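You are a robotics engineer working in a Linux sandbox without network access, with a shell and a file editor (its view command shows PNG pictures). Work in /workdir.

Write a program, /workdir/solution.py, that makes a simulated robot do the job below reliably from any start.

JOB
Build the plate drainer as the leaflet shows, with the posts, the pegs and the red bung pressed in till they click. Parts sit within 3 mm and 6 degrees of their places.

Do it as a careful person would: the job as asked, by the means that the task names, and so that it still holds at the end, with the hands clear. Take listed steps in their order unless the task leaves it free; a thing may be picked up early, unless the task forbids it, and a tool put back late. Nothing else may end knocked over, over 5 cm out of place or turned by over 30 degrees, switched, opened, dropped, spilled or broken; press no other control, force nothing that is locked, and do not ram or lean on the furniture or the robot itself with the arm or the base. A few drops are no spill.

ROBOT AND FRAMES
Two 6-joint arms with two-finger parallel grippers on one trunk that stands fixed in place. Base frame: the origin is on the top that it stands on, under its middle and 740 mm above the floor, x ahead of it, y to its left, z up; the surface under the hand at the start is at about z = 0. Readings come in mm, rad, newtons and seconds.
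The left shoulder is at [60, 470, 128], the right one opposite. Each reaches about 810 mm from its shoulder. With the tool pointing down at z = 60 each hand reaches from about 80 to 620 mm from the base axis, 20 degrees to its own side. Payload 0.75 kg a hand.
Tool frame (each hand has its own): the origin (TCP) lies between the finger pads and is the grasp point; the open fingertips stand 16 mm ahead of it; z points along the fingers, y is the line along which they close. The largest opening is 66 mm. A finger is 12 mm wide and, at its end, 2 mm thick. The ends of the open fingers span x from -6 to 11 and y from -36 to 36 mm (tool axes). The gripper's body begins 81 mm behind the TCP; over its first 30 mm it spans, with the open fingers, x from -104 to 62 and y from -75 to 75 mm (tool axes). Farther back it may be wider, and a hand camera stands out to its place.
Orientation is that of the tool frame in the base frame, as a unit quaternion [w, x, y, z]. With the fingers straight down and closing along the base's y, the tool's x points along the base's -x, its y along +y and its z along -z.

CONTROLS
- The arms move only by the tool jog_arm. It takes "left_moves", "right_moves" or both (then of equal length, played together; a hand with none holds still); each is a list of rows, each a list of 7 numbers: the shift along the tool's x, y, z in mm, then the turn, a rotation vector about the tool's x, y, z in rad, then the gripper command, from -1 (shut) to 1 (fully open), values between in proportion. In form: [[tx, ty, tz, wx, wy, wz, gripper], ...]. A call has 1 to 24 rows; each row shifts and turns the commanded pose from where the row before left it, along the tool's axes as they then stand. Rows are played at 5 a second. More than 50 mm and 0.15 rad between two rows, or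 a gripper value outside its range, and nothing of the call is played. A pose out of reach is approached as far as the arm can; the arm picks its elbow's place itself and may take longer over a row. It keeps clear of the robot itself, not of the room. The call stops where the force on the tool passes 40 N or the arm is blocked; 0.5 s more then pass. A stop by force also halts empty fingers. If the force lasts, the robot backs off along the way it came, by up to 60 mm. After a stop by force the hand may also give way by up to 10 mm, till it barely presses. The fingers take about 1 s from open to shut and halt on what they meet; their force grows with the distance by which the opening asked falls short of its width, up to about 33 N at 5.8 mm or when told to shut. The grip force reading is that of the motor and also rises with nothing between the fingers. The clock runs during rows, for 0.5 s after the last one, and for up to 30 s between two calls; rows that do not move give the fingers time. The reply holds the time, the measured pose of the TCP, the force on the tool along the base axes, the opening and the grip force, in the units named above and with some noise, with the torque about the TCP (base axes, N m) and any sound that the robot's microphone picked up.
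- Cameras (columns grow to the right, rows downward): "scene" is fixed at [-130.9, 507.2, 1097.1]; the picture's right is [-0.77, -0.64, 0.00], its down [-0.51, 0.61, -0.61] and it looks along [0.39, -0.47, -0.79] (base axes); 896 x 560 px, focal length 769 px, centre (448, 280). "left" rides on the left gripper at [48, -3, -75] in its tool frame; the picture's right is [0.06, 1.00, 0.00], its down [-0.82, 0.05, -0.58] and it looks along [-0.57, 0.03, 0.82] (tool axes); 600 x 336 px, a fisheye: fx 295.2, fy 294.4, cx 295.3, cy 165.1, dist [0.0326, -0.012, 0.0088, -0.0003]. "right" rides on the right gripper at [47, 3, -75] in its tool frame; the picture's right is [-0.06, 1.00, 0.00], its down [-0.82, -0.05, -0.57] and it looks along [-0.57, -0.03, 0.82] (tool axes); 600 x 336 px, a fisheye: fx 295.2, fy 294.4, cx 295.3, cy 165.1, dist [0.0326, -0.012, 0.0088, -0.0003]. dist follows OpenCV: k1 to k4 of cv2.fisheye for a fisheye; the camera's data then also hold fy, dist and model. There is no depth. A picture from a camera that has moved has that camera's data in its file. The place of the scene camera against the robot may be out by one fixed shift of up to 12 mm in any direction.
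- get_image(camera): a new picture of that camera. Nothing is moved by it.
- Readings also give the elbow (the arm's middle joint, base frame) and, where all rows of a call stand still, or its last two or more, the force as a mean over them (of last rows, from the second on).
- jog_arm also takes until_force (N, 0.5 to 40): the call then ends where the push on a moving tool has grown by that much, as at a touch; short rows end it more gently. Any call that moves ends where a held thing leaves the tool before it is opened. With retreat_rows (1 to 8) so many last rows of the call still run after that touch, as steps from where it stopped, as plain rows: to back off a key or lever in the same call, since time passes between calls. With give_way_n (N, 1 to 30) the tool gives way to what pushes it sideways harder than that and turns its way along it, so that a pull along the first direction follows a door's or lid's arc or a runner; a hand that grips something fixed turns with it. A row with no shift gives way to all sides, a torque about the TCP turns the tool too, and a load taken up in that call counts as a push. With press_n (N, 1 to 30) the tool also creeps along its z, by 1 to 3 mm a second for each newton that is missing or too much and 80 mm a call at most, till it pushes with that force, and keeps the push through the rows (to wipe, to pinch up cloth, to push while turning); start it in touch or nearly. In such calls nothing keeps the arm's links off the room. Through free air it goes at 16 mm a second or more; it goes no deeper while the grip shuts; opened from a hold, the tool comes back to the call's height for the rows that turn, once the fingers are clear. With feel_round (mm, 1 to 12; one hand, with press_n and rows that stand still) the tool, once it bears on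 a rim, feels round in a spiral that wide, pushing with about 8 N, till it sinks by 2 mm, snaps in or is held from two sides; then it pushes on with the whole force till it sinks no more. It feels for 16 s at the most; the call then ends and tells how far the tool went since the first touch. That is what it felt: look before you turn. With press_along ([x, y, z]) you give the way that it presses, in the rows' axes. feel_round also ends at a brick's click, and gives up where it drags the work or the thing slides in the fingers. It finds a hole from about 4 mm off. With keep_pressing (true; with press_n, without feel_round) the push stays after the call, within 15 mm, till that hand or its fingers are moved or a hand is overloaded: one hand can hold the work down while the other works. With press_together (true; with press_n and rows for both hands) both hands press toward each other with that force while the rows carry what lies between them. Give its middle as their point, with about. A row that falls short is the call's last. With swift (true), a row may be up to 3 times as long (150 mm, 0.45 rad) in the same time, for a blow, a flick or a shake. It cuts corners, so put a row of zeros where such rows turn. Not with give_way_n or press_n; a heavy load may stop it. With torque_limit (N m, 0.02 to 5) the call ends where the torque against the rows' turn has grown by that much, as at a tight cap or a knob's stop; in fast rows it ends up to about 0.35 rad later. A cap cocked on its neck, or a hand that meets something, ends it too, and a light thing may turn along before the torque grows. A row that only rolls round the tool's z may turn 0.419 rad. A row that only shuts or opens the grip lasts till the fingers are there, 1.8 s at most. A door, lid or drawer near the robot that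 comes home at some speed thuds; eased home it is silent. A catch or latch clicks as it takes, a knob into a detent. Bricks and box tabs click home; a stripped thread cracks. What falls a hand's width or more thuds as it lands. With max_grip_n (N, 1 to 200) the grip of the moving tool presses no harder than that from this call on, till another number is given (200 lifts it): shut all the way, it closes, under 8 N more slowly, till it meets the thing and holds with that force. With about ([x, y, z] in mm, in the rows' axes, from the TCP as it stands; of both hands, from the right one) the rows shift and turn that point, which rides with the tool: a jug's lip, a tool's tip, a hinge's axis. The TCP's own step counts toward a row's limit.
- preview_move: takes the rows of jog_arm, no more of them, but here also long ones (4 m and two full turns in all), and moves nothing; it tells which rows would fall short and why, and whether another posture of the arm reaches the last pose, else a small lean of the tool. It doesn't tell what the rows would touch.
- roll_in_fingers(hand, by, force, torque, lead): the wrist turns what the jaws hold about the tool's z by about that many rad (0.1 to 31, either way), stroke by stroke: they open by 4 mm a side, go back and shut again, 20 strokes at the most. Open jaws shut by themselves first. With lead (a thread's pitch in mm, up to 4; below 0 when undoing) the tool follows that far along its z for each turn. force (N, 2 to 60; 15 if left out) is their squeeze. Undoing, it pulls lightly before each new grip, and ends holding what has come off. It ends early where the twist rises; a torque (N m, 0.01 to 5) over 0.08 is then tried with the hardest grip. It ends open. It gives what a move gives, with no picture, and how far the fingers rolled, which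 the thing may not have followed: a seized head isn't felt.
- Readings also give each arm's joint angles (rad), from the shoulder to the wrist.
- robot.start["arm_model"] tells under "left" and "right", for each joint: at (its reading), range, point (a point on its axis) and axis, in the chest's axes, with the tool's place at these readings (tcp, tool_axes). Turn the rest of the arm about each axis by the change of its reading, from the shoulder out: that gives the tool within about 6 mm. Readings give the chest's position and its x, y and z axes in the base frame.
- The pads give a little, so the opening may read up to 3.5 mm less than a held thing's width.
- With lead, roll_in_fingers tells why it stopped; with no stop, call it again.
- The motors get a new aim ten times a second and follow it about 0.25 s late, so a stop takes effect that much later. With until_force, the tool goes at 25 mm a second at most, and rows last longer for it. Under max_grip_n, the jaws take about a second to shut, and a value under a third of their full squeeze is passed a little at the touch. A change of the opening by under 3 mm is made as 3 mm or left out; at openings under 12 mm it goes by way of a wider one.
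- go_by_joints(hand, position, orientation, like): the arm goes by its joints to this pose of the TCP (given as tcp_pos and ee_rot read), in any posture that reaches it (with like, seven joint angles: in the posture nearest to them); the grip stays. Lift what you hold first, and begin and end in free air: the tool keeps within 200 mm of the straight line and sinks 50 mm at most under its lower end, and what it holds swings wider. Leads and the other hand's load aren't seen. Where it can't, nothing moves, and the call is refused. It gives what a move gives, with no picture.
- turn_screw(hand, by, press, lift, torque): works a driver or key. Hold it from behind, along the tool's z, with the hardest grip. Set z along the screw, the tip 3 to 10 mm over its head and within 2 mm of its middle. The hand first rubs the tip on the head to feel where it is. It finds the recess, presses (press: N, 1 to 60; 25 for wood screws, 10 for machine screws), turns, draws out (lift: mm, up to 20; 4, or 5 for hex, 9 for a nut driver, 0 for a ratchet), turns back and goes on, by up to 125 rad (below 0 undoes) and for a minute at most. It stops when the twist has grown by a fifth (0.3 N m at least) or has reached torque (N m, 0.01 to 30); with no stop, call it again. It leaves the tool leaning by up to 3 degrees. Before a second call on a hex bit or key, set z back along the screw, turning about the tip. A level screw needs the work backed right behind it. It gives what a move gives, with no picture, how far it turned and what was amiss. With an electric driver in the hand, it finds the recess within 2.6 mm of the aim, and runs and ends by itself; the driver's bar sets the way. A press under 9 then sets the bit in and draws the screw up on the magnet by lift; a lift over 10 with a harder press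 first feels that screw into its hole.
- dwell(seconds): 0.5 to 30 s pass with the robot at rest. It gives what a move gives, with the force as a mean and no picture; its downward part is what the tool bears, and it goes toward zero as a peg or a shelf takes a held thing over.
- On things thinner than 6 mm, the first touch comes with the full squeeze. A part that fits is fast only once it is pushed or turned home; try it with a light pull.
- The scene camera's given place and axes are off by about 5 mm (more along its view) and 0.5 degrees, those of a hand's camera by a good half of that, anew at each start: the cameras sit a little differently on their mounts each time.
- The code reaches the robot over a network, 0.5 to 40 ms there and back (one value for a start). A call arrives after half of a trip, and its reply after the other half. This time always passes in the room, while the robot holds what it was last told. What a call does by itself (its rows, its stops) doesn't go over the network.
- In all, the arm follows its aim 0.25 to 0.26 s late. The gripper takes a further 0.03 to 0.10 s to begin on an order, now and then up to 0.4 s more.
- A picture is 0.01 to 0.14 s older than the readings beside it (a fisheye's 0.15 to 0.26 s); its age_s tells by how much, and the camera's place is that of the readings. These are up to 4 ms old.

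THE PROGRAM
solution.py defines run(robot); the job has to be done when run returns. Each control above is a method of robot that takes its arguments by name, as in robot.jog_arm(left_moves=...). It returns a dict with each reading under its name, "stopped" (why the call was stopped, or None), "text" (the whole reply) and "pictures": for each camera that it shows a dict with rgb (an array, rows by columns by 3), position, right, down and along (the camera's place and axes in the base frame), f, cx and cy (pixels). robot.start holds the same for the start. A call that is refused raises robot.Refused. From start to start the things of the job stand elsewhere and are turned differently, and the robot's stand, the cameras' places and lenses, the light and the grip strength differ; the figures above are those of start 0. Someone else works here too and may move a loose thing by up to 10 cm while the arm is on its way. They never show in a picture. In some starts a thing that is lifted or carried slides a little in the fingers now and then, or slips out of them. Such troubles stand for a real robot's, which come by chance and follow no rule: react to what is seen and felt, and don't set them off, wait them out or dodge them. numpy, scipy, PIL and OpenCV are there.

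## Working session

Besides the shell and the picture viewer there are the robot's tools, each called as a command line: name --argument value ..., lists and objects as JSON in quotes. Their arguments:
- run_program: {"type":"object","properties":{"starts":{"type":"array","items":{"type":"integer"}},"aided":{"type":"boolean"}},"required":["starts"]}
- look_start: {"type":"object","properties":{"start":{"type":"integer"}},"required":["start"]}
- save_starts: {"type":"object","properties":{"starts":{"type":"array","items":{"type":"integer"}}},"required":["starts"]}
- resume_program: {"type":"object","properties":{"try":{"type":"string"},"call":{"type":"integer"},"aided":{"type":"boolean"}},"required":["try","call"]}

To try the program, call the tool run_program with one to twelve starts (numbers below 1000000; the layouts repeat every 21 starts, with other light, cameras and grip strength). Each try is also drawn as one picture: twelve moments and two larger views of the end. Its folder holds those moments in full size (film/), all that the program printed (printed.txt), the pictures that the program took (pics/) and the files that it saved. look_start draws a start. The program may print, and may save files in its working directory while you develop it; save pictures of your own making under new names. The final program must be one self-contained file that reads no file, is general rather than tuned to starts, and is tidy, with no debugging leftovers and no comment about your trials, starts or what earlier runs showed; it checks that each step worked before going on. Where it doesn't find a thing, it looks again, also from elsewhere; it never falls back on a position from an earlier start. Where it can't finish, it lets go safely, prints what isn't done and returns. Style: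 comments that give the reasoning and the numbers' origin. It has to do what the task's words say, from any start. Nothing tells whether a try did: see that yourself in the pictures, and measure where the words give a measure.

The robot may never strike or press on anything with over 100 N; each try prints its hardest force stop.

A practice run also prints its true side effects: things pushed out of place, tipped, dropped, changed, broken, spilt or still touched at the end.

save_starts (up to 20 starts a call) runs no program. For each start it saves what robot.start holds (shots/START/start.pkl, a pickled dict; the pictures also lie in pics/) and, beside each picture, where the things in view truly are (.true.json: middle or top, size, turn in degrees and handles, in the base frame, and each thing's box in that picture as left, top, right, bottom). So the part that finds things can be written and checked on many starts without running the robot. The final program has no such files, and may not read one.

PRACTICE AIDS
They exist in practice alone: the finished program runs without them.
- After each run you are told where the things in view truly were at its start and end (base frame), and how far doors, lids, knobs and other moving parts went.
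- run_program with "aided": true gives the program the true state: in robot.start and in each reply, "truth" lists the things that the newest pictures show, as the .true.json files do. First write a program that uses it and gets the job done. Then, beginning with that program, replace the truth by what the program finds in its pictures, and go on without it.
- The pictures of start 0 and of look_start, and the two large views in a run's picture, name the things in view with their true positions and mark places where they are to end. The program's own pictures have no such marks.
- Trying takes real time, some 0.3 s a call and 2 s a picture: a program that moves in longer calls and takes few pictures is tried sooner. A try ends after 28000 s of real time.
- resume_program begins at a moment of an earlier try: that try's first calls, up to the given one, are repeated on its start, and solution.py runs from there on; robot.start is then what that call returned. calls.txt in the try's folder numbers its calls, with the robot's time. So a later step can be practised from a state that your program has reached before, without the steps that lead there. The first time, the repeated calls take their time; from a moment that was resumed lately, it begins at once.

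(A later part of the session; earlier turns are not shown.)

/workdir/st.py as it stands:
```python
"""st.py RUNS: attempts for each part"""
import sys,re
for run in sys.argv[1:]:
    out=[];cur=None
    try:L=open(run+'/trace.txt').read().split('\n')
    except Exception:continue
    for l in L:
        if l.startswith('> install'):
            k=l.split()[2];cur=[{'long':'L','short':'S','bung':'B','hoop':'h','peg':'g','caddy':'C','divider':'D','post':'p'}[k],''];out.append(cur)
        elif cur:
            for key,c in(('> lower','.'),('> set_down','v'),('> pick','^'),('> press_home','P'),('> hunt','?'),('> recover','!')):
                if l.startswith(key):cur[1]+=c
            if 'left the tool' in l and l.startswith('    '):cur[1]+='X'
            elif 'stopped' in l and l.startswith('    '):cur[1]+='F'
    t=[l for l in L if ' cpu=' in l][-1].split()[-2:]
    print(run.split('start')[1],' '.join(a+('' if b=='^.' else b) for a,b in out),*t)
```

run_program --starts '[2,5,7,11,12,13]' --aided true

```text
start 2: the program ran to its end; ended at 2621 s after 2143 calls; force stops 0; side effects: none; picture: runs/021_start2/film.png
truly, at the start (base frame, mm): drainer base middle [410.0, -184.0, 16.0], turned -90.0 degrees; plate hoop middle [342.0, 186.0, 52.0], turned -84.0 degrees; plate hoop middle [345.0, 156.0, 52.0], turned -84.0 degrees; plate hoop middle [348.0, 126.0, 52.0], turned -84.0 degrees; plate hoop middle [351.0, 96.0, 52.0], turned -84.0 degrees; plate hoop middle [354.0, 66.0, 52.0], turned -84.0 degrees; plate hoop middle [357.0, 36.0, 52.0], turned -84.0 degrees; spoon caddy middle [457.0, -514.0, 43.0], turned 180.0 degrees; caddy divider middle [339.0, 216.0, 81.0], turned 6.0 degrees; long rail middle [228.0, 126.0,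 5.0], turned 98.0 degrees; short rail middle [440.0, 156.0, 5.0], turned -89.0 degrees; long rail middle [208.0, -228.0, 5.0], turned 79.0 degrees; short rail middle [495.0, 173.0, 5.0], turned -85.0 degrees; drain bung middle [117.0, -61.0, 13.0], turned -78.0 degrees; corner post middle [260.0, -424.0, 60.0], turned -95.0 degrees; corner post middle [256.0, -469.0, 60.0], turned -95.0 degrees
truly, at the end (base frame, mm): drainer base middle [413.0, -179.0, 16.0], turned -90.0 degrees; plate hoop middle [413.0, -215.0, 56.0], turned -90.0 degrees; plate hoop middle [413.0, -187.0, 56.0], turned -91.0 degrees; plate hoop middle [413.0, -161.0, 56.0], turned -91.0 degrees; plate hoop middle [414.0, -136.0, 56.0], turned -91.0 degrees; plate hoop middle [414.0, -110.0, 56.0], turned -90.0 degrees; plate hoop middle [414.0, -84.0, 56.0], turned -90.0 degrees; spoon caddy middle [391.0, -267.0, 58.0], turned -91.0 degrees; caddy divider middle [165.0, -14.0, 25.0], turned -120.0 degrees; long rail middle [329.0, -178.0, 103.0], turned 90.0 degrees; short rail middle [393.0, 100.0, 37.0], turned -138.0 degrees; long rail middle [497.0, -180.0, 103.0], turned -90.0 degrees; short rail middle [414.0, -45.0, 113.0], turned 0.0 degrees; drain bung middle [415.0, -51.0, 22.0], turned -61.0 degrees; corner post middle [331.0, -45.0, 66.0], turned -138.0 degrees; corner post middle [496.0, -314.0, 66.0], turned 164.0 degrees
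Fitting a bung: test drop.
Fitting a caddy: test drop.
Fitting a divider: the divider does not go in.
Fitting a divider: the divider does not go in.
Fitting a divider: the divider does not go in.
Fitting a divider: the divider does not go in.
Fitting a divider: the divider does not go in.
Fitting a divider: the divider does not go in.
Fitting a divider: the divider does not go in.
Fitting a divider: the divider does not go in.
SKIP divider Trouble('the divider does not go in')
Fitting a long rail: test drop.
Fitting a long rail: test drop.
Fitting a short rail: test drop.
Fitting a short rail: test drop.
Fitting a short rail: test: gave up.
SKIP short rail Missing('test: gave up')
real 4635 rss 303 cpu 462

start 5: the program ran to its end; ended at 1637 s after 1028 calls; force stops 0; side effects: none; picture: runs/021_start5/film.png
truly, at the start (base frame, mm): drainer base middle [372.0, -153.0, 16.0], turned -94.0 degrees; plate hoop middle [331.0, 218.0, 52.0], turned -93.0 degrees; plate hoop middle [330.0, 188.0, 52.0], turned -93.0 degrees; plate hoop middle [329.0, 158.0, 52.0], turned -93.0 degrees; plate hoop middle [327.0, 128.0, 52.0], turned -93.0 degrees; plate hoop middle [326.0, 98.0, 52.0], turned -93.0 degrees; plate hoop middle [324.0, 68.0, 52.0], turned -93.0 degrees; spoon caddy middle [424.0, -416.0, 43.0], turned -160.0 degrees; caddy divider middle [333.0, 248.0, 81.0], turned -3.0 degrees; long rail middle [226.0, -10.0, 5.0], turned -90.0 degrees; short rail middle [441.0, 225.0, 5.0], turned 86.0 degrees; long rail middle [72.0, -224.0, 5.0], turned -143.0 degrees; short rail middle [525.0, 147.0, 5.0], turned -83.0 degrees; drain bung middle [103.0, -38.0, 13.0], turned -173.0 degrees; corner post middle [264.0, -413.0, 60.0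], turned -118.0 degrees; corner post middle [243.0, -453.0, 60.0], turned -118.0 degrees
truly, at the end (base frame, mm): drainer base middle [373.0, -152.0, 16.0], turned -94.0 degrees; plate hoop middle [370.0, -186.0, 56.0], turned -94.0 degrees; plate hoop middle [372.0, -160.0, 56.0], turned -94.0 degrees; plate hoop middle [373.0, -134.0, 56.0], turned -94.0 degrees; plate hoop middle [376.0, -108.0, 56.0], turned -94.0 degrees; plate hoop middle [377.0, -82.0, 56.0], turned -94.0 degrees; plate hoop middle [379.0, -55.0, 56.0], turned -94.0 degrees; spoon caddy middle [336.0, -239.0, 51.0], turned -94.0 degrees; caddy divider middle [337.0, -238.0, 61.0], turned -94.0 degrees; long rail middle [289.0, -146.0, 103.0], turned -94.0 degrees; short rail middle [382.0, -18.0, 113.0], turned -4.0 degrees; long rail middle [457.0, -157.0, 103.0], turned 86.0 degrees; short rail middle [364.0, -286.0, 113.0], turned 177.0 degrees; drain bung middle [381.0, -24.0, 22.0], turned -153.0 degrees; corner post middle [297.0, -13.0, 66.0], turned -139.0 degrees; corner post middle [448.0, -291.0, 66.0], turned 146.0 degrees
Fitting a bung: test drop.
Fitting a caddy: test drop.
Fitting a long rail: test drop.
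Fitting a long rail: test drop.
Fitting a short rail: test drop.
Fitting a short rail: test drop.
real 2908 rss 276 cpu 477

start 7: the program ran to its end; ended at 1571 s after 1036 calls; force stops 1, the hardest at 63 N; side effects: none; picture: runs/021_start7/film.png
truly, at the start (base frame, mm): drainer base middle [410.0, -186.0, 16.0], turned -87.0 degrees; plate hoop middle [321.0, 191.0, 52.0], turned -93.0 degrees; plate hoop middle [320.0, 161.0, 52.0], turned -93.0 degrees; plate hoop middle [318.0, 131.0, 52.0], turned -93.0 degrees; plate hoop middle [316.0, 101.0, 52.0], turned -93.0 degrees; plate hoop middle [315.0, 71.0, 52.0], turned -93.0 degrees; plate hoop middle [313.0, 41.0, 52.0], turned -93.0 degrees; spoon caddy middle [501.0, -505.0, 43.0], turned -174.0 degrees; caddy divider middle [323.0, 221.0, 81.0], turned -3.0 degrees; long rail middle [160.0, 106.0, 5.0], turned 88.0 degrees; short rail middle [425.0, 143.0, 5.0], turned 86.0 degrees; long rail middle [121.0, -232.0, 5.0], turned 89.0 degrees; short rail middle [501.0, 153.0, 5.0], turned -74.0 degrees; drain bung middle [235.0, -39.0, 13.0], turned 2.0 degrees; corner post middle [343.0, -414.0, 60.0], turned -93.0 degrees; corner post middle [341.0, -459.0, 60.0], turned -93.0 degrees
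truly, at the end (base frame, mm): drainer base middle [413.0, -183.0, 16.0], turned -87.0 degrees; plate hoop middle [415.0, -215.0, 56.0], turned -87.0 degrees; plate hoop middle [413.0, -191.0, 56.0], turned -87.0 degrees; plate hoop middle [412.0, -163.0, 56.0], turned -87.0 degrees; plate hoop middle [411.0, -139.0, 56.0], turned -87.0 degrees; plate hoop middle [410.0, -111.0, 56.0], turned -87.0 degrees; plate hoop middle [408.0, -87.0, 56.0], turned -87.0 degrees; spoon caddy middle [387.0, -273.0, 51.0], turned 93.0 degrees; caddy divider middle [387.0, -273.0, 61.0], turned -87.0 degrees; long rail middle [497.0, -178.0, 103.0], turned 93.0 degrees; short rail middle [406.0, -48.0, 113.0], turned 3.0 degrees; long rail middle [329.0, -188.0, 103.0], turned 93.0 degrees; short rail middle [421.0, -316.0, 113.0], turned -177.0 degrees; drain bung middle [407.0, -55.0, 22.0], turned 72.0 degrees; corner post middle [337.0, -321.0, 66.0], turned -28.0 degrees; corner post middle [490.0, -45.0, 66.0], turned -145.0 degrees
Fitting a bung: test drop.
Fitting a hoop: the left arm stopped in row 10 (left hand): the force on the tool passed its limit at 63 N (the readings are from after the stop); the commanded pose is now the measured one.
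Fitting a caddy: test drop.
Fitting a long rail: test drop.
Fitting a long rail: test drop.
Fitting a short rail: test drop.
Fitting a short rail: test drop.
real 2918 rss 279 cpu 366

start 11: the program ran to its end; ended at 1725 s after 1075 calls; force stops 0; side effects: none; picture: runs/021_start11/film.png
truly, at the start (base frame, mm): drainer base middle [386.0, -181.0, 16.0], turned -89.0 degrees; plate hoop middle [225.0, 185.0, 52.0], turned -75.0 degrees; plate hoop middle [232.0, 156.0, 52.0], turned -75.0 degrees; plate hoop middle [240.0, 127.0, 52.0], turned -75.0 degrees; plate hoop middle [247.0, 98.0, 52.0], turned -75.0 degrees; plate hoop middle [255.0, 69.0, 52.0], turned -75.0 degrees; plate hoop middle [262.0, 40.0, 52.0], turned -75.0 degrees; spoon caddy middle [504.0, -497.0, 43.0], turned -41.0 degrees; caddy divider middle [217.0, 214.0, 81.0], turned 15.0 degrees; long rail middle [122.0, -205.0, 5.0], turned 66.0 degrees; short rail middle [146.0, 294.0, 5.0], turned 12.0 degrees; long rail middle [247.0, -337.0, 5.0], turned -89.0 degrees; short rail middle [455.0, 180.0, 5.0], turned 75.0 degrees; drain bung middle [369.0, 52.0, 13.0], turned -137.0 degrees; corner post middle [307.0, -433.0, 60.0], turned -85.0 degrees; corner post middle [311.0, -478.0, 60.0], turned -85.0 degrees
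truly, at the end (base frame, mm): drainer base middle [386.0, -181.0, 16.0], turned -89.0 degrees; plate hoop middle [386.0, -215.0, 56.0], turned -89.0 degrees; plate hoop middle [386.0, -189.0, 56.0], turned -89.0 degrees; plate hoop middle [386.0, -164.0, 56.0], turned -89.0 degrees; plate hoop middle [385.0, -137.0, 56.0], turned -89.0 degrees; plate hoop middle [385.0, -109.0, 56.0], turned -89.0 degrees; plate hoop middle [385.0, -85.0, 56.0], turned -89.0 degrees; spoon caddy middle [355.0, -270.0, 51.0], turned 91.0 degrees; caddy divider middle [355.0, -270.0, 61.0], turned 91.0 degrees; long rail middle [470.0, -180.0, 103.0], turned 91.0 degrees; short rail middle [387.0, -315.0, 113.0], turned 1.0 degrees; long rail middle [303.0, -182.0, 103.0], turned -89.0 degrees; short rail middle [385.0, -47.0, 113.0], turned 1.0 degrees; drain bung middle [384.0, -53.0, 22.0], turned 98.0 degrees; corner post middle [472.0, -314.0, 66.0], turned -44.0 degrees; corner post middle [468.0, -46.0, 66.0], turned -133.0 degrees
Fitting a bung: test drop.
Fitting a caddy: test drop.
Fitting a long rail: test drop.
Fitting a long rail: test drop.
Fitting a short rail: test drop.
Fitting a short rail: test drop.
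real 3077 rss 303 cpu 476

start 12: the program ran to its end; ended at 2885 s after 1732 calls; force stops 0; side effects: none; picture: runs/021_start12/film.png
truly, at the start (base frame, mm): drainer base middle [368.0, -169.0, 16.0], turned -89.0 degrees; plate hoop middle [328.0, 175.0, 52.0], turned -87.0 degrees; plate hoop middle [330.0, 145.0, 52.0], turned -87.0 degrees; plate hoop middle [332.0, 115.0, 52.0], turned -87.0 degrees; plate hoop middle [334.0, 85.0, 52.0], turned -87.0 degrees; plate hoop middle [335.0, 55.0, 52.0], turned -87.0 degrees; plate hoop middle [337.0, 25.0, 52.0], turned -87.0 degrees; spoon caddy middle [388.0, -457.0, 43.0], turned 131.0 degrees; caddy divider middle [327.0, 205.0, 81.0], turned 3.0 degrees; long rail middle [237.0, -53.0, 5.0], turned -91.0 degrees; short rail middle [433.0, 108.0, 5.0], turned -98.0 degrees; long rail middle [87.0, -214.0, 5.0], turned -105.0 degrees; short rail middle [504.0, 17.0, 5.0], turned 86.0 degrees; drain bung middle [227.0, 145.0, 13.0], turned -133.0 degrees; corner post middle [255.0, -402.0, 60.0], turned -106.0 degrees; corner post middle [242.0, -445.0, 60.0], turned -106.0 degrees
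truly, at the end (base frame, mm): drainer base middle [368.0, -168.0, 16.0], turned -89.0 degrees; plate hoop middle [369.0, -204.0, 56.0], turned -89.0 degrees; plate hoop middle [368.0, -177.0, 56.0], turned -89.0 degrees; plate hoop middle [367.0, -150.0, 56.0], turned -89.0 degrees; plate hoop middle [367.0, -124.0, 56.0], turned -89.0 degrees; plate hoop middle [367.0, -98.0, 56.0], turned -89.0 degrees; plate hoop middle [366.0, -73.0, 56.0], turned -89.0 degrees; spoon caddy middle [373.0, -394.0, 29.0], turned -75.0 degrees; caddy divider middle [161.0, 174.0, 2.0], turned 150.0 degrees; long rail middle [285.0, -170.0, 103.0], turned 91.0 degrees; short rail middle [365.0, -35.0, 113.0], turned 1.0 degrees; long rail middle [452.0, -167.0, 103.0], turned 91.0 degrees; short rail middle [371.0, -302.0, 113.0], turned 1.0 degrees; drain bung middle [365.0, -40.0, 22.0], turned 141.0 degrees; corner post middle [287.0, -304.0, 66.0], turned -103.0 degrees; corner post middle [281.0, -36.0, 66.0], turned -134.0 degrees
Fitting a bung: test drop.
Fitting a caddy: test drop.
Fitting a caddy: the caddy is out of reach.
Fitting a caddy: the caddy is out of reach.
Fitting a caddy: the caddy is out of reach.
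Fitting a caddy: the caddy is out of reach.
Fitting a caddy: the caddy is out of reach.
Fitting a caddy: the caddy is out of reach.
Fitting a caddy: the caddy is out of reach.
SKIP caddy Trouble('the caddy is out of reach')
Fitting a divider: the divider can't be brought to its seat.
Fitting a divider: the divider can't be brought to its seat.
Fitting a divider: the divider can't be brought to its seat.
Fitting a divider: the divider can't be brought to its seat.
Fitting a divider: the divider can't be brought to its seat.
Fitting a divider: the left arm stopped in row 4 (left hand): the held thing left the tool; the commanded pose is now the measured one.
Fitting a divider: the divider can't be brought to its seat.
Fitting a divider: the divider can't be brought to its seat.
SKIP divider Trouble("the divider can't be brought to its seat")
Fitting a long rail: test drop.
Fitting a long rail: test drop.
Fitting a short rail: test drop.
Fitting a short rail: test drop.
real 4761 rss 294 cpu 895

start 13: the program ran to its end; ended at 1566 s after 1005 calls; force stops 0; side effects: none; picture: runs/021_start13/film.png
truly, at the start (base frame, mm): drainer base middle [398.0, -159.0, 16.0], turned -83.0 degrees; plate hoop middle [313.0, 199.0, 52.0], turned -90.0 degrees; plate hoop middle [313.0, 169.0, 52.0], turned -90.0 degrees; plate hoop middle [313.0, 139.0, 52.0], turned -90.0 degrees; plate hoop middle [312.0, 109.0, 52.0], turned -90.0 degrees; plate hoop middle [312.0, 79.0, 52.0], turned -90.0 degrees; plate hoop middle [312.0, 49.0, 52.0], turned -90.0 degrees; spoon caddy middle [475.0, -406.0, 43.0], turned -172.0 degrees; caddy divider middle [313.0, 229.0, 81.0], turned 0.0 degrees; long rail middle [186.0, 33.0, 5.0], turned 78.0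 degrees; short rail middle [461.0, 116.0, 5.0], turned -92.0 degrees; long rail middle [205.0, -325.0, 5.0], turned -96.0 degrees; short rail middle [602.0, 137.0, 5.0], turned -12.0 degrees; drain bung middle [402.0, 116.0, 13.0], turned -135.0 degrees; corner post middle [292.0, -368.0, 60.0], turned -99.0 degrees; corner post middle [285.0, -412.0, 60.0], turned -99.0 degrees
truly, at the end (base frame, mm): drainer base middle [398.0, -159.0, 16.0], turned -84.0 degrees; plate hoop middle [402.0, -193.0, 56.0], turned -83.0 degrees; plate hoop middle [398.0, -167.0, 56.0], turned -84.0 degrees; plate hoop middle [396.0, -139.0, 56.0], turned -84.0 degrees; plate hoop middle [393.0, -115.0, 56.0], turned -84.0 degrees; plate hoop middle [389.0, -89.0, 56.0], turned -84.0 degrees; plate hoop middle [387.0, -64.0, 56.0], turned -84.0 degrees; spoon caddy middle [375.0, -251.0, 51.0], turned -84.0 degrees; caddy divider middle [375.0, -251.0, 61.0], turned 97.0 degrees; long rail middle [482.0, -149.0, 103.0], turned 96.0 degrees; short rail middle [382.0, -25.0, 113.0], turned 6.0 degrees; long rail middle [314.0, -169.0, 103.0], turned -84.0 degrees; short rail middle [414.0, -292.0, 113.0], turned 6.0 degrees; drain bung middle [383.0, -32.0, 22.0], turned -125.0 degrees; corner post middle [299.0, -35.0, 66.0], turned 97.0 degrees; corner post middle [496.0, -283.0, 66.0], turned 155.0 degrees
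Fitting a bung: test drop.
Fitting a bung: the bung is not where it was seen.
Fitting a caddy: test drop.
Fitting a long rail: test drop.
Fitting a long rail: test drop.
Fitting a short rail: test drop.
Fitting a short rail: test drop.
real 2759 rss 275 cpu 390
```

```bash
cd /workdir; python3 st.py runs/021* ; grep -n "install\|DROP\|FOUND" runs/021_start2/trace.txt | sed -n 1,30p | cut -c1-150
```

```text
11 B^!?^. h h h h h h g g C^!?^v?^. D^^.... p p p p L^!?^v?^^. L^!?^. S^!?^. S^v!?^. t=1719.0 cpu=475
12 B^!?^. h h h h h h g g C^!?!!!!!!! D^v?^v?^v!?^v?^v?^v!?^v?^v?^v!?^v?^v?^v!?^v?^v?^v!?^v?^X!?^v?^v?^v!?^v?^v?^v! p p p p L^!?^. L^!?^. S^!?^. S^v!?^v^. t=2879.4 cpu=894
13 B^!?^!?^. h h h h h h g g C^!?^v^. D^^.. p p p p L^!?^. L^!?^. S^!?^. S^!?^v^. t=1560.5 cpu=389
2 B^!?^. h h h h h h g g C^!?^. D^^............!............!............!............!............!............!............!............!v p p p p L^!?^. L^!?^. S^!?^. S^v!?! t=2614.1 cpu=462
5 B^!?^v?^v?^. h h h h h h g g C^!?^. D^^. p p p p L^!?^. L^!?^. S^!?^. S^v!?^v^. t=1632.0 cpu=476
7 B^!?^v^. h^F!^. h h h h h g g C^!?^..... D^^.. p p p p L^!?^. L^!?^. S^!?^. S^v!?^v^. t=1565.7 cpu=365
121:> install bung #61 t=112.5 cpu=32
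127:DROP bung [287.94 -28.25  75.98]
144:FOUND bung [200.65 -27.69  12.  ] z axis [0. 0. 1.] x axis [ 0.65 -0.76  0.  ]
178:> install hoop #126 t=234.1 cpu=75
224:> install hoop #166 t=280.9 cpu=81
265:> install hoop #199 t=321.7 cpu=84
308:> install hoop #236 t=366.2 cpu=88
351:> install hoop #271 t=407.0 cpu=91
396:> install hoop #309 t=450.2 cpu=94
445:> install peg #352 t=496.6 cpu=98
480:> install peg #386 t=542.0 cpu=100
510:> install caddy #416 t=581.7 cpu=102
516:DROP caddy [ 405.67 -333.2   152.33]
534:FOUND caddy [ 360.1  -357.51   45.41] z axis [-0.03 -0.3   0.95] x axis [-0.77 -0.6  -0.21]
576:> install divider #480 t=720.3 cpu=170
2099:!  install the divider does not go in
2102:    try:B.install(S[i])
2106:  File "solution.py", line 2497, in install
2118:> install post #1737 t=1904.5 cpu=247
2158:> install post #1778 t=1955.9 cpu=251
2196:> install post #1818 t=2007.5 cpu=256
2226:> install post #1850 t=2052.2 cpu=259
2257:> install long rail #1881 t=2093.3 cpu=261
2263:DROP long rail [ 261.19 -191.74  116.83]
2281:FOUND long rail [ 214.82 -217.9     4.85] z axis [0. 0. 1.] x axis [-0.44 -0.9   0.  ]
2322:> install long rail #1949 t=2213.2 cpu=303
2328:DROP long rail [316.39 -16.39 190.6 ]
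2346:FOUND long rail [255.86  46.15   4.85] z axis [0. 0. 1.] x axis [-0.12  0.99  0.  ]
2388:> install short rail #2019 t=2350.8 cpu=355
2394:DROP short rail [452.35  52.75 159.15]
```

```bash
cd /workdir && sed -n 516,600p runs/021_start2/trace.txt | cut -c1-190; sed -n 2440,2500p runs/021_start2/trace.txt | cut -c1-150 | grep -v "REJ"
```

```text
DROP caddy [ 405.67 -333.2   152.33]
!  fit test drop
> recover #428 t=601.9 cpu=103
> hunt caddy #429 t=602.9 cpu=104
heaps [431, 433, 435, 437] 59
> rummage caddy   #438 t=613.6 cpu=106
   [431] r caddy n=205 s=0.42 [ 10.7   1.8 -11.4] [ -3.2 -16.5 -12.7] REJECTED
   [433] r caddy n=160 s=0.45 [ 10.7   1.8 -11.4] [ -3.2 -16.7 -12.7] 
   [435] r caddy n=160 s=0.48 [10.4  2.1 -9.6] [ -3.1 -16.7 -12.7] 
   [437] r caddy n=111 s=0.54 [ 9.5  1.5 -9.6] [ -3.1 -17.1 -12.7] 
< rummage True
heaps [439, 441, 443, 445] 60
> rummage caddy   #446 t=652.7 cpu=135
   [439] r caddy n=160 s=0.60 [-18.3  -9.4   3.6] [-6.  15.7  1. ] 
   [441] r caddy n=217 s=0.39 [-18.5  -9.7   2.3] [-6.2 15.5  1.2] REJECTED
   [443] r caddy n=160 s=0.48 [-18.4  -9.6   1.7] [-5.9 16.2  1. ] 
   [445] r caddy n=220 s=0.53 [-20.5  -9.4  -0.3] [-5.  16.5  0.6] 
< rummage True
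FOUND caddy [ 360.1  -357.51   45.41] z axis [-0.03 -0.3   0.95] x axis [-0.77 -0.6  -0.21]
> pick right caddy grasp[0]  #446 t=652.7 cpu=166
> reach_for right caddy grasp[0]  #446 t=652.7 cpu=166
   [448] r caddy n=179 s=0.55 [ 0.2 -1.5  0.1] [-0.8 -1.  -0.1] 
< reach_for [-0.29 -0.22 -0.46  0.   -0.   -0.  ]
> fit caddy caddy  #456 t=693.8 cpu=167
> watch caddy  #457 t=696.4 cpu=167
< watch [ 1.42  1.01  0.73 -1.12  0.72  1.21]
   [459] l base n=353 s=0.59 [-0.5 -0.3 -0.3] [-0.1 -0.  -0.1] 
   [460] r base n=353 s=0.72 [0.1 0.4 0. ] [ 0.2  0.1 -0.1] 
   [459] l caddy n=102 s=0.49 [ 1.4  0.1 -0.4] [-0.1 -0.5  0.5] 
   [460] r caddy n=176 s=0.50 [ 0.6  0.2 -0. ] [ 0.3 -0.6  0.2] 
> lower caddy  caddy -1.5 #461 t=702.4 cpu=168
    461 [ 0.2  0.2 13.8  0.1  0.3 13.5] F [ 0.3 -0.6  4.1] gap 57.1 lag [-3 10  3  4  1 -1] 
    462 [-0.3  0.8 10.7 -0.4  0.8 10.4] F [0.8 0.7 2.8] gap 57.1 lag [-3  8  9  4 -4 -5] 
    463 [-0.   0.2  7.4 -0.1  0.3  7.1] F [0.1 1.1 3.4] gap 57.1 lag [-3  8  5  4 -2 -5] 
    464 [ 0.2 -0.2  5.2  0.2 -0.2  4.9] F [0.  2.3 2.6] gap 57.1 lag [-3  9  4  4 -2 -5] 
    465 [-0.  -1.4  0.1  0.1 -1.5  0.7] F [-2.4 -1.2  0.4] gap 57.1 lag [ -1   2   9  -3 -11   2] 
    466 [ 0.7 -0.5 -1.2  0.5 -0.4 -1.2] F [1.6 0.3 2.9] gap 57.1 lag [ 2  4  5 -1 -4 -1] 
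    467 [-0.6  0.3 -3.3 -0.2  0.  -3.4] F [1.8 1.5 4. ] gap 57.1 lag [0 6 5 2 0 2] 
    468 [ 0.1 -0.4 -8.1  0.  -0.3 -8.2] F [0.6 0.3 3.9] gap 57.1 lag [-3  9  5  3 -4 -1] 
    469 [ -0.8   1.5 -12.8  -1.4   1.9 -13.1] F [ 0.6  2.5 14.3] gap 57.1 lag [ -3   9   9   3  -1 -11] 
> press right 12 2.5 #470 t=712.0 cpu=168
    470 [ 1.2 -0.6  0.4  0.2 -0.1  0.6] F [ 0.6  0.9 -0.1] gap 57.1 lag [ 2 -8 -5 -1 -2 11] 
< lower [ 0.06 -0.38  1.  ]
> press right 12 0.3027623304014597 #471 t=713.2 cpu=168
    471 [ 0.   0.  -0.  -0.  -0.  -0.4] F [-1.  -0.8  0.3] gap 57.1 lag [2 1 1 0 0 4] 
    472 [ 0.1  0.1 -0.4 -0.  -0.  -0.3] F [-0.3  0.1  9.6] gap 57.1 lag [2 8 7 0 3 3] 
    473 [-0.   0.2 -0.2  0.  -0.  -0.2] F [1.4 0.4 5.9] gap 57.1 lag [ 1 -1  0  0  1  0] 
> shows_in caddy caddy 4  #474 t=716.6 cpu=168
   [474] l base n=288 s=0.59 [-0.  -0.2 -0.5] [-0.1 -0.1 -0.1] 
   [475] r base n=286 s=0.72 [0.  0.2 0.1] [0.  0.1 0. ] 
   [474] l caddy n=81 s=0.56 [0.9 0.6 0.5] [ 1.  -0.5  0.3] 
   [475] r caddy n=160 s=0.52 [0.3 0.6 0.3] [ 0.6 -0.3 -0.1] 
< shows_in True
< fit False
> inspect caddy caddy #478 t=720.3 cpu=169
   [478] l base n=354 s=0.55 [ 0.1 -0.9 -0.1] [-0.1 -0.1 -0.3] 
   [479] r base n=609 s=0.68 [ 0.3 -0.   0.2] [ 0.1  0.1 -0. ] 
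   [478] l caddy n=86 s=0.63 [-0.3  3.6  0.9] [ 0.2 -0.5  0.3] 
   [479] r caddy n=186 s=0.54 [-0.7  3.2  1.9] [ 0.  -0.8 -0.2] 
< inspect (np.float64(1.979775000098179), np.float64(1.7372235173310147), np.float64(0.010470580681616538))
> install divider #480 t=720.3 cpu=170
> pick left divider grasp[6]  #480 t=720.3 cpu=170
> reach_for left divider grasp[6]  #481 t=723.2 cpu=171
   [483] l stand n=159 s=0.76 [-0.8 -1.7  0.2] [ 0.2 -0.1  0.3] 
   [483] l divider n=62 s=0.69 [-0.  -0.5  0.1] [ 0.  -0.1 -0.1] 
< reach_for [-0.78 -0.53 -0.44  0.    0.   -0.  ]
> pick right divider grasp[4]  #492 t=741.3 cpu=171
> reach_for right divider grasp[4]  #492 t=741.3 cpu=171
   [494] r divider n=61 s=0.72 [-0.6  0.3  0.2] [ 0.  -0.6  0.3] 
   [496] r divider n=49 s=0.68 [ 0.  -0.1  0.2] [0.2 0.  0.2] 
< reach_for [-0.23  0.27  0.4   0.    0.   -0.  ]
> fit divider divider  #507 t=760.2 cpu=172
> watch divider  #508 t=765.5 cpu=172
< watch [ 1.45  0.86  0.53 -0.7   1.08  0.76]
   [511] l base n=180 s=0.48 [ 0.2 -0.4 -0.2] [ 0.   0.1 -0.3] 
   [511] l caddy n=147 s=0.36 [ 0.1  1.  -0.9] [ 0.7 -0.4  0.3] REJECTED
   [512] r caddy n=50 s=0.61 [ 0.1  1.  -0.8] [ 0.1 -0.1  0.1] 
   [511] l divider n=119 s=0.82 [-0.4 -1.   0.3] [-0.8 -0.1  0.3] 
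   [512] r divider n=33 s=0.80 [ 0.  -1.3  0.4] [-0.7 -0.1  0.2] 
> lower divider  divider -1.5 #513 t=772.2 cpu=173
    513 [-0.4 -1.1 12.2 -0.4 -1.1 12.4] F [1.6 0.8 3.4] gap 2.9 lag [ 2  6  4 -4  3  0] 
    514 [-0.7 -0.9  8.9 -0.7 -0.9  9. ] F [1.3 0.5 3.4] gap 2.9 lag [ 2  4  8 -3 -1  2] 
    515 [-0.7  0.3  6.7 -0.7  0.3  6.6] F [0.6 0.6 2.4] gap 2.9 lag [ 2  5  6  0 -2  2] 
    516 [0.3 1.2 3.9 0.2 1.2 3.6] F [1.8 1.8 3.1] gap 2.9 lag [ 2  4  3  3 -3  1] 
    517 [0.4 1.2 3.7 0.3 1.2 3.5] F [-1.5 -1.2  1.5] gap 2.9 lag [ 2  4  4  3 -6  1] 
< fit False
> inspect short rail short rail #2077 t=2460.6 cpu=392
   [2077] l base n=370 s=0.54 [0.8 0.1 0.5] [ 0.1 -0.2 -0.1] 
   [2078] r base n=88 s=0.62 [0.5 0.1 0.1] [-0.1  0.1 -0.1] 
   [2077] l short rail n=92 s=0.58 [-0.3 -0.3  0.8] [-0.2  0.3  0.1] 
   [2078] r short rail n=176 s=0.67 [-0.3  0.   0.4] [-0.2  0.1  0.2] 
< inspect (np.float64(0.33767890723092514), np.float64(0.6883477716523236), np.float64(0.0019729531300616914))
> install short rail #2079 t=2460.6 cpu=393
> pick left short rail grasp[0]  #2079 t=2460.6 cpu=396
> reach_for left short rail grasp[0]  #2080 t=2467.3 cpu=396
   [2082] l short rail n=102 s=0.57 [ 0.  -1.8  0.1] [ 0.1 -0.  -0.3] 
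< reach_for [ 0.61  0.41  0.07 -0.   -0.   -0.  ]
> set_down short rail  #2089 t=2478.5 cpu=397
DROP short rail [349.76  73.6  150.02]
!  set_down test drop
> recover #2091 t=2483.1 cpu=397
> hunt short rail #2092 t=2484.1 cpu=397
heaps [2094, 2096, 2098, 2100] 34
> rummage short rail   #2101 t=2495.9 cpu=399
< rummage False
heaps [2103, 2105, 2107] 36
> rummage short rail   #2108 t=2520.2 cpu=414
< rummage False
heaps [2110, 2112, 2114, 2116] 36
> rummage short rail   #2117 t=2541.1 cpu=424
< rummage False
heaps [2119, 2121, 2124] 36
> rummage short rail   #2125 t=2570.8 cpu=440
   [2124] r short rail n=140 s=0.51 [-1.7  0.2  1.3] [ 0.1 -4.   0. ] 
< rummage False
heaps [2126, 2128, 2130, 2132] 36
> rummage short rail   #2133 t=2590.7 cpu=450
< rummage False
!  hunt test: gave up
> recover #2141 t=2614.1 cpu=462
!  install test: gave up
SKIP Traceback (most recent call last):
  File "solution.py", line 2644, in _build
    try:B.install(S[i])
        ~~~~~~~~~^^^^^^
  File "solution.py", line 2597, in g
    r=f(B,*a,**k)
  File "solution.py", line 2496, in install
    part, turn = self.fetch(self.at_hand(seat), seat)
                 ~~~~~~~~~~^^^^^^^^^^^^^^^^^^^^^^^^^^
  File "solution.py", line 2298, in fetch
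    self.hunt(lost)
    ~~~~~~~~~^^^^^^
  File "solution.py", line 2652, in _hunt2
```

```bash
cd /workdir && n=$(grep -n "63 N" runs/021_start7/trace.txt | head -1 | cut -d: -f1); sed -n "$((n-14)),$((n+8))p" runs/021_start7/trace.txt | cut -c1-200
```

```text
    131 [1.3 0.7 4.4] F [2.6 3.6 2.9] gap 11.8 lag [-2 -2 11 -5 -3  6] 
    132 [ 1.  -0.3  4. ] F [1.2 2.3 3. ] gap 11.8 lag [-2 -3 10 -1 -3  0] 
    133 [ 0.1 -0.2  2.1] F [2.  3.5 2.2] gap 11.8 lag [-1 -3  5 -1 -2 -5] 
    134 [ 0.3 -0.9  0.3] F [3.  4.5 3.5] gap 11.8 lag [-1 -3  6 -1 -1  4] 
    135 [ 0.3 -0.9 -1.6] F [3.9 5.1 5.6] gap 11.8 lag [ 3  3  7  3 -2  1] 
    136 [ 0.5 -1.  -1.8] F [2.7 3.2 7.4] gap 11.8 lag [ 3  3  9  2 -4 -1] 
< lower [ 0.47 -0.98  5.24]
> press right 33 13 #137 t=249.8 cpu=78
    137 [-0.2 -0.2 -2.4  0.  -0.1 -0.1] F [ 7.   8.  12.9] gap 11.8 lag [ 2 16  5  4  7 -3] 
    138 [-0.1 -0.2 -5.7 -0.2  0.3 -0.2] F [ 2.   0.5 13.1] gap 11.8 lag [ 3 21 15  5  7 -4] heard: snap
    139 [-0.1 -0.2 -5.6 -0.2  0.2 -0.1] F [4.7 5.2 4.9] gap 11.8 lag [ 3 -2  7  2  2 -5] 
< fit True
> install hoop #142 t=255.9 cpu=78
> pick right hoop grasp[0]  #142 t=255.9 cpu=80
    143 left stopped in row 10 (left hand): the force on the tool passed its limit at 63 N (the readings are from after the stop); the commanded pose is now the measured one
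!  pick the left arm stopped in row 10 (left hand): the force on the tool passed its limit at 63 N (the readings are from after the stop); the commanded pose is now the measured one
> recover #144 t=263.2 cpu=81
> pick right hoop grasp[0]  #146 t=265.7 cpu=82
> reach_for right hoop grasp[0]  #147 t=269.7 cpu=82
   [149] r stand n=660 s=0.22 [ 0.8 -0.6  1.5] [0.2 0.3 0.5] REJECTED
   [149] r hoop n=81 s=0.63 [-12.8   1.2   0.8] [-0.1 -1.5 -0.2] REJECTED
   [149] r stand n=663 s=0.62 [-13.5   0.4   0.7] [-0.2 -0.9  0.4] 
   [149] r hoop n=80 s=0.65 [0.3 0.2 0.5] [ 0.1 -0.8 -0.5] 
```

```bash
cd /workdir && python3 ov.py w=600 runs/021_start2 475 478 479 511 512 2124; sed -n 600,680p runs/021_start2/trace.txt | cut -c1-150 | grep -v "^    [0-9]* \[" | head -60
```

```text
< lower [-0.51 -0.27 80.7 ]
   [525] l base n=184 s=0.49 [ 0.1 -0.4 -0.2] [0. 0. 0.] 
   [525] l caddy n=139 s=0.37 [ 0.2  0.7 -0.6] [ 0.8 -0.5  0.3] REJECTED
   [526] r caddy n=54 s=0.55 [ 0.4  0.8 -0.4] [ 0.2 -0.1  0.1] 
   [525] l divider n=119 s=0.85 [-0.7  0.1 -0.4] [-0.1  0.   0.1] 
   [526] r divider n=33 s=0.77 [ 0.  -0.3 -0.2] [-0.1 -0.   0. ] 
> lower divider  divider -1.5 #527 t=784.6 cpu=174
< lower [ 0.37  0.46 80.7 ]
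   [535] l base n=192 s=0.49 [-0.1 -0.2 -0.2] [-0.   0.   0.2] 
   [535] l caddy n=143 s=0.35 [ 0.1  0.4 -0.6] [ 0.7 -0.4  0.2] REJECTED
   [536] r caddy n=46 s=0.62 [ 0.2  0.5 -0.4] [ 0.2 -0.1  0.1] 
   [535] l divider n=118 s=0.80 [-0.8  0.9 -0.1] [0.5 0.2 0.1] 
   [536] r divider n=32 s=0.85 [-0.1  0.5  0.1] [0.4 0.1 0. ] 
> lower divider  divider -1.5 #537 t=793.1 cpu=174
< lower [ 0.69 -1.29 80.7 ]
> watch divider  #545 t=801.5 cpu=174
< watch [ 1.49  0.72  1.03 -1.14  0.78  1.27]
   [547] l base n=108 s=0.54 [0.3 0.4 0.1] [ 0.  -0.  -0.3] 
   [547] l caddy n=167 s=0.32 [ 0.9 -0.  -0.5] [ 0.9 -0.5  0.6] REJECTED
   [548] r caddy n=48 s=0.62 [ 0.7  0.1 -1.1] [ 0.2 -0.2  0.3] 
   [547] l divider n=119 s=0.83 [-0.6  0.4  0.4] [-0.3  0.   0.1] 
   [548] r divider n=32 s=0.86 [ 0.1 -0.1  0.4] [-0.3 -0.   0. ] 
> lower divider  divider -1.5 #549 t=804.0 cpu=175
< lower [-0.29  0.17 80.7 ]
   [560] l base n=111 s=0.54 [-0.   0.5  0.1] [ 0.  -0.  -0.2] 
   [560] l caddy n=157 s=0.33 [ 1.  -0.4 -0.5] [ 0.9 -0.5  0.7] REJECTED
   [561] r caddy n=50 s=0.60 [ 0.9  0.1 -1.2] [ 0.1 -0.2  0.4] 
   [560] l divider n=119 s=0.76 [-0.  -0.2  0.2] [-0.3 -0.   0.1] 
   [561] r divider n=33 s=0.79 [ 0.1 -0.3  0.3] [-0.3 -0.1 -0.1] 
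> lower divider  divider -1.5 #562 t=815.2 cpu=176
< lower [ 1.22 -0.8  80.7 ]
   [572] l base n=106 s=0.57 [-0.3  0.3  0.2] [ 0.1 -0.  -0.2] 
   [572] l caddy n=165 s=0.32 [ 1.  -0.6 -0.3] [ 0.9 -0.6  0.5] REJECTED
   [573] r caddy n=50 s=0.59 [ 0.9 -0.1 -0.8] [ 0.2 -0.2  0.3] 
   [572] l divider n=119 s=0.84 [-0.7  0.7 -0. ] [ 0.4 -0.   0.1] 
   [573] r divider n=33 s=0.82 [0.1 0.1 0.1] [ 0.4 -0.1 -0. ] 
> lower divider  divider -1.5 #574 t=825.5 cpu=176
< lower [-0.1  -0.44 80.7 ]
```

View /workdir/v/a.png

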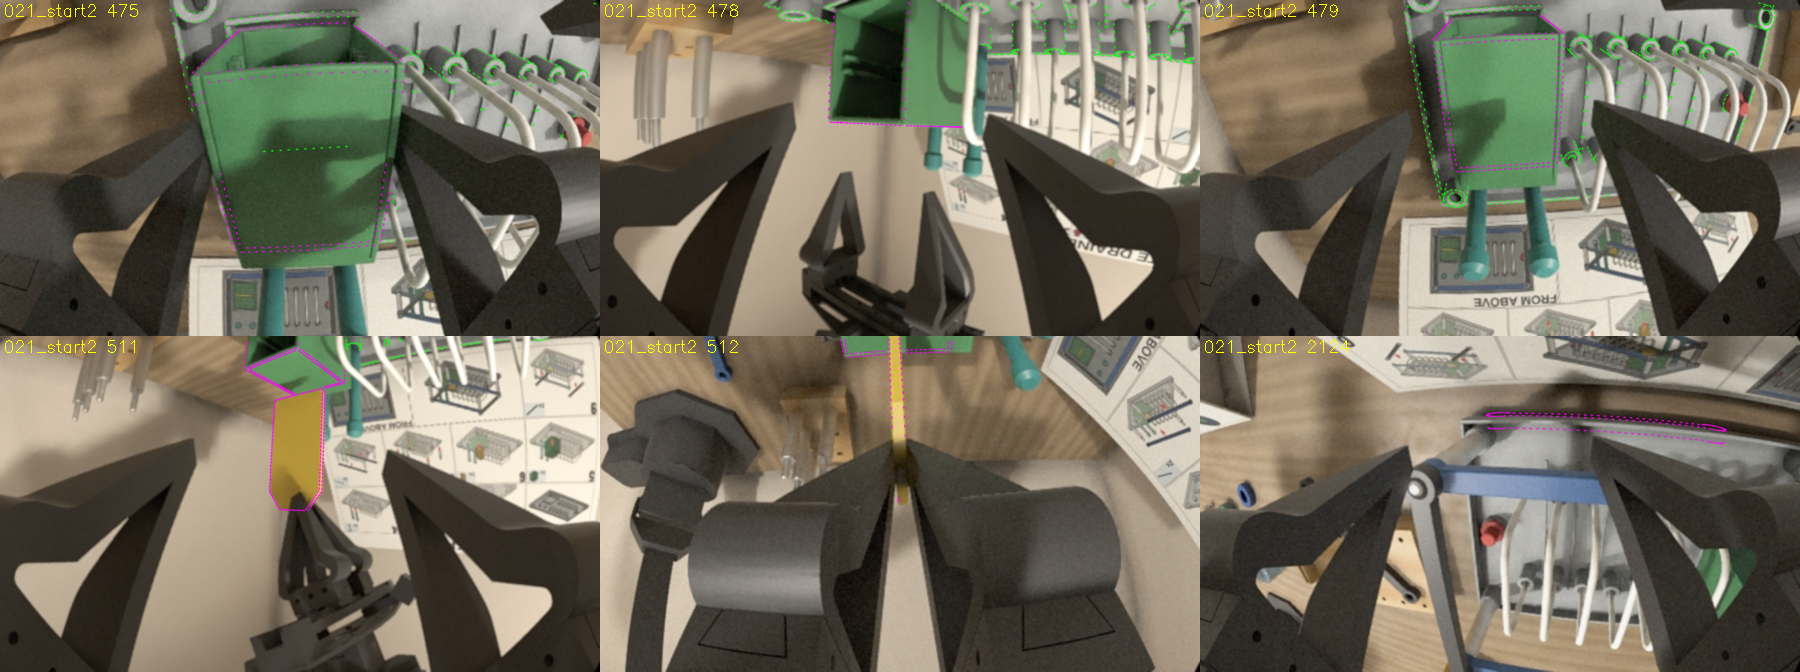

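```bash
cd /workdir && cat hz.py t25.py rp.py; python3 ov.py w=450 runs/021_start2 2094 2096 2098 2100 2103 2105 2107 2110; grep -n "^14[0-4]" runs/021_start7/calls.txt | cut -c1-200
```

```text
"""hz.py RUN: saves the state at the last picture of each hunt"""
import re,sys,subprocess
run=sys.argv[1];ns=[re.findall(r'\d+',l.split(']')[0])[-1] for l in open(run+'/trace.txt') if l.startswith('heaps')]
subprocess.run(['python3','rp.py',run,*ns],stdout=subprocess.DEVNULL)
"""hunt cases"""
import dv,rp,re,os
from dv import *
RP={}
def hunts(pat):
    for run in sorted(glob.glob(f'runs/{pat}')):
        name=None
        for l in open(run+'/trace.txt'):
            if l.startswith('> hunt'):name=' '.join(l.split('#')[0].split()[2:])
            if l.startswith('heaps'):yield run,name,list(map(int,re.findall(r'\d+',l.split(']')[0])))
def case(run,name,ns):
    if run not in RP:RP.clear();RP[run]=rp.Replay('/workdir/'+run)
    R=RP[run];B=rp.restore(run,ns[-1],vars(dv),R);photos=[]
    for n in ns:
        o=[o for k,_,o in R.rec[:n] if k=='jog_arm'][-1];a=getattr(B,R.rec[n][1]['camera']);a.read(o);R.i=n-1;photos.append(a.photograph());photos[-1].number=n
    part=[t for t in B.things if t.lost and t.kind.name==name][0]
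    T=[t for n in ns for t in R.rec[n][2].get('truth',[]) if t['name'].endswith(name)]
    sight=lambda p:(p.camera[:3,3],p.camera[:3,:3]@B.SIGHT)
    return B,part,photos,triang([sight(p) for p in photos]),T
def truth_near(T,p):
    if not T:return None
    t=min(T,key=lambda t:np.linalg.norm(t['centre']-p));return t['centre'],t['yaw'],t['tilt']
if __name__=='__main__':
  for run,name,ns in hunts(sys.argv[1]):
    if len(sys.argv)>2 and sys.argv[2] not in name:continue
    B,part,photos,spot,T=case(run,name,ns);t0=time.process_time()
    G=B.heaps(part,photos,spot);t1=time.process_time()
    if not G:print(run[5:],name,ns[0],'nothing',spot.round(),truth_near(T,spot));continue
    ok=B.rummage(part,photos,G);m=moved(part.place,part.kind.shape.middle);fs=B.measure(part,photos)
    print(run[5:],name,ns[0],len(G),ok,'rank',np.linalg.matrix_rank(B.chart.covariance[np.ix_(*[B.chart.slots[part]]*2)],1e-9),m.round(),'tilt',round(tilt(part.place)/DEG),'hd',round(heading(part.place)/DEG),np.array([f.support for f in fs]),'T',truth_near(T,m),f'{t1-t0:.0f}+{time.process_time()-t1:.0f}s',flush=True)
"""rp.py RUN n1 n2 ... : replays a run's own program on its recorded replies; saves the builder just before call n."""
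import pickle,sys,os,io,cv2,numpy as np
def tables(ns):
    K={v.name:v for v in ns.values() if isinstance(v,ns['Kind'])}
    T={('K',n):k for n,k in K.items()}
    for n,k in K.items():
        for f in('grasps','offers','presses'):
            for i,g in enumerate(getattr(k,f)):T['G',n,f,i]=g
    for n,v in ns.items():
        if isinstance(v,type) and v.__module__==ns['Kind'].__module__:T['C',n]=v
    return T
def save(B,ns,path):
    ids={id(v):k for k,v in tables(ns).items()};ids[id(B.left.robot)]=('R',)
    class P(pickle.Pickler):
        def persistent_id(s,o):return ids.get(id(o))
    keep=[a.last_photo for a in B.arms]
    for a in B.arms:a.last_photo=None
    P(open(path,'wb')).dump(B)
    for a,p in zip(B.arms,keep):a.last_photo=p
def restore(run,n,ns,robot=None):
    T=tables(ns);T['R',]=robot
    class U(pickle.Unpickler):
        def persistent_load(s,k):return T[tuple(k)]
    return U(open(f'/workdir/{run}/state_{n}.pkl','rb')).load()
class Done(BaseException):pass
class Replay:
    class Refused(Exception):pass
    def __init__(s,run,hook=None,at=0):
        s.run=run;s.rec=pickle.load(open(run+'/log.pkl','rb'));s.i=at;s.hook=hook
        s.start=dict(s.rec[0][2]);s.start['pictures']={c:dict(p,rgb=cv2.imread(f'{run}/pics/000_{c}.png')[...,::-1]) for c,p in s.start['pictures'].items()}
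    def __getattr__(s,name):
        def f(**k):
            s.i+=1
            if s.hook:s.hook(s.i)
            if s.i>=len(s.rec):raise Done
            n,kk,o=s.rec[s.i]
            if n!=name or set(kk)!=set(k):print('diverged at',s.i);raise Done
            o=dict(o);o['pictures']={c:dict(p,rgb=cv2.imread(f'{s.run}/im/{s.i:04d}_{c}.png')[...,::-1]) for c,p in o['pictures'].items()}
            return o
        return f
if __name__=='__main__':
    run=os.path.abspath(sys.argv[1]);ns={'__name__':'sol'};stops=list(map(int,sys.argv[2:]));exec(open(run+'/solution.py').read(),ns);box=[]
    init=ns['Builder'].__init__
    def init2(B,r):init(B,r);box.append(B)
    ns['Builder'].__init__=init2
    def hook(i):
        if i in stops:save(box[0],ns,f'{run}/state_{i}.pkl');print('saved',i,flush=True)
        if i>=max(stops):raise Done
    os.makedirs('/tmp/rp%d'%os.getpid());os.chdir('/tmp/rp%d'%os.getpid())
    ns['Rec'].__getattr__=lambda s,n:(lambda **k:(lambda o:(s.log.append((n,k,s._strip(o))),o)[1])(getattr(s._r,n)(**k)))
    ns['snap']=lambda *a:None
    try:ns['run'](Replay(run,hook))
    except Done:pass
140:140 254.3 s jog_arm
141:141 255.9 s jog_arm
142:142 260.9 s jog_arm
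143:143 263.2 s jog_arm
144:144 264.2 s jog_arm
```

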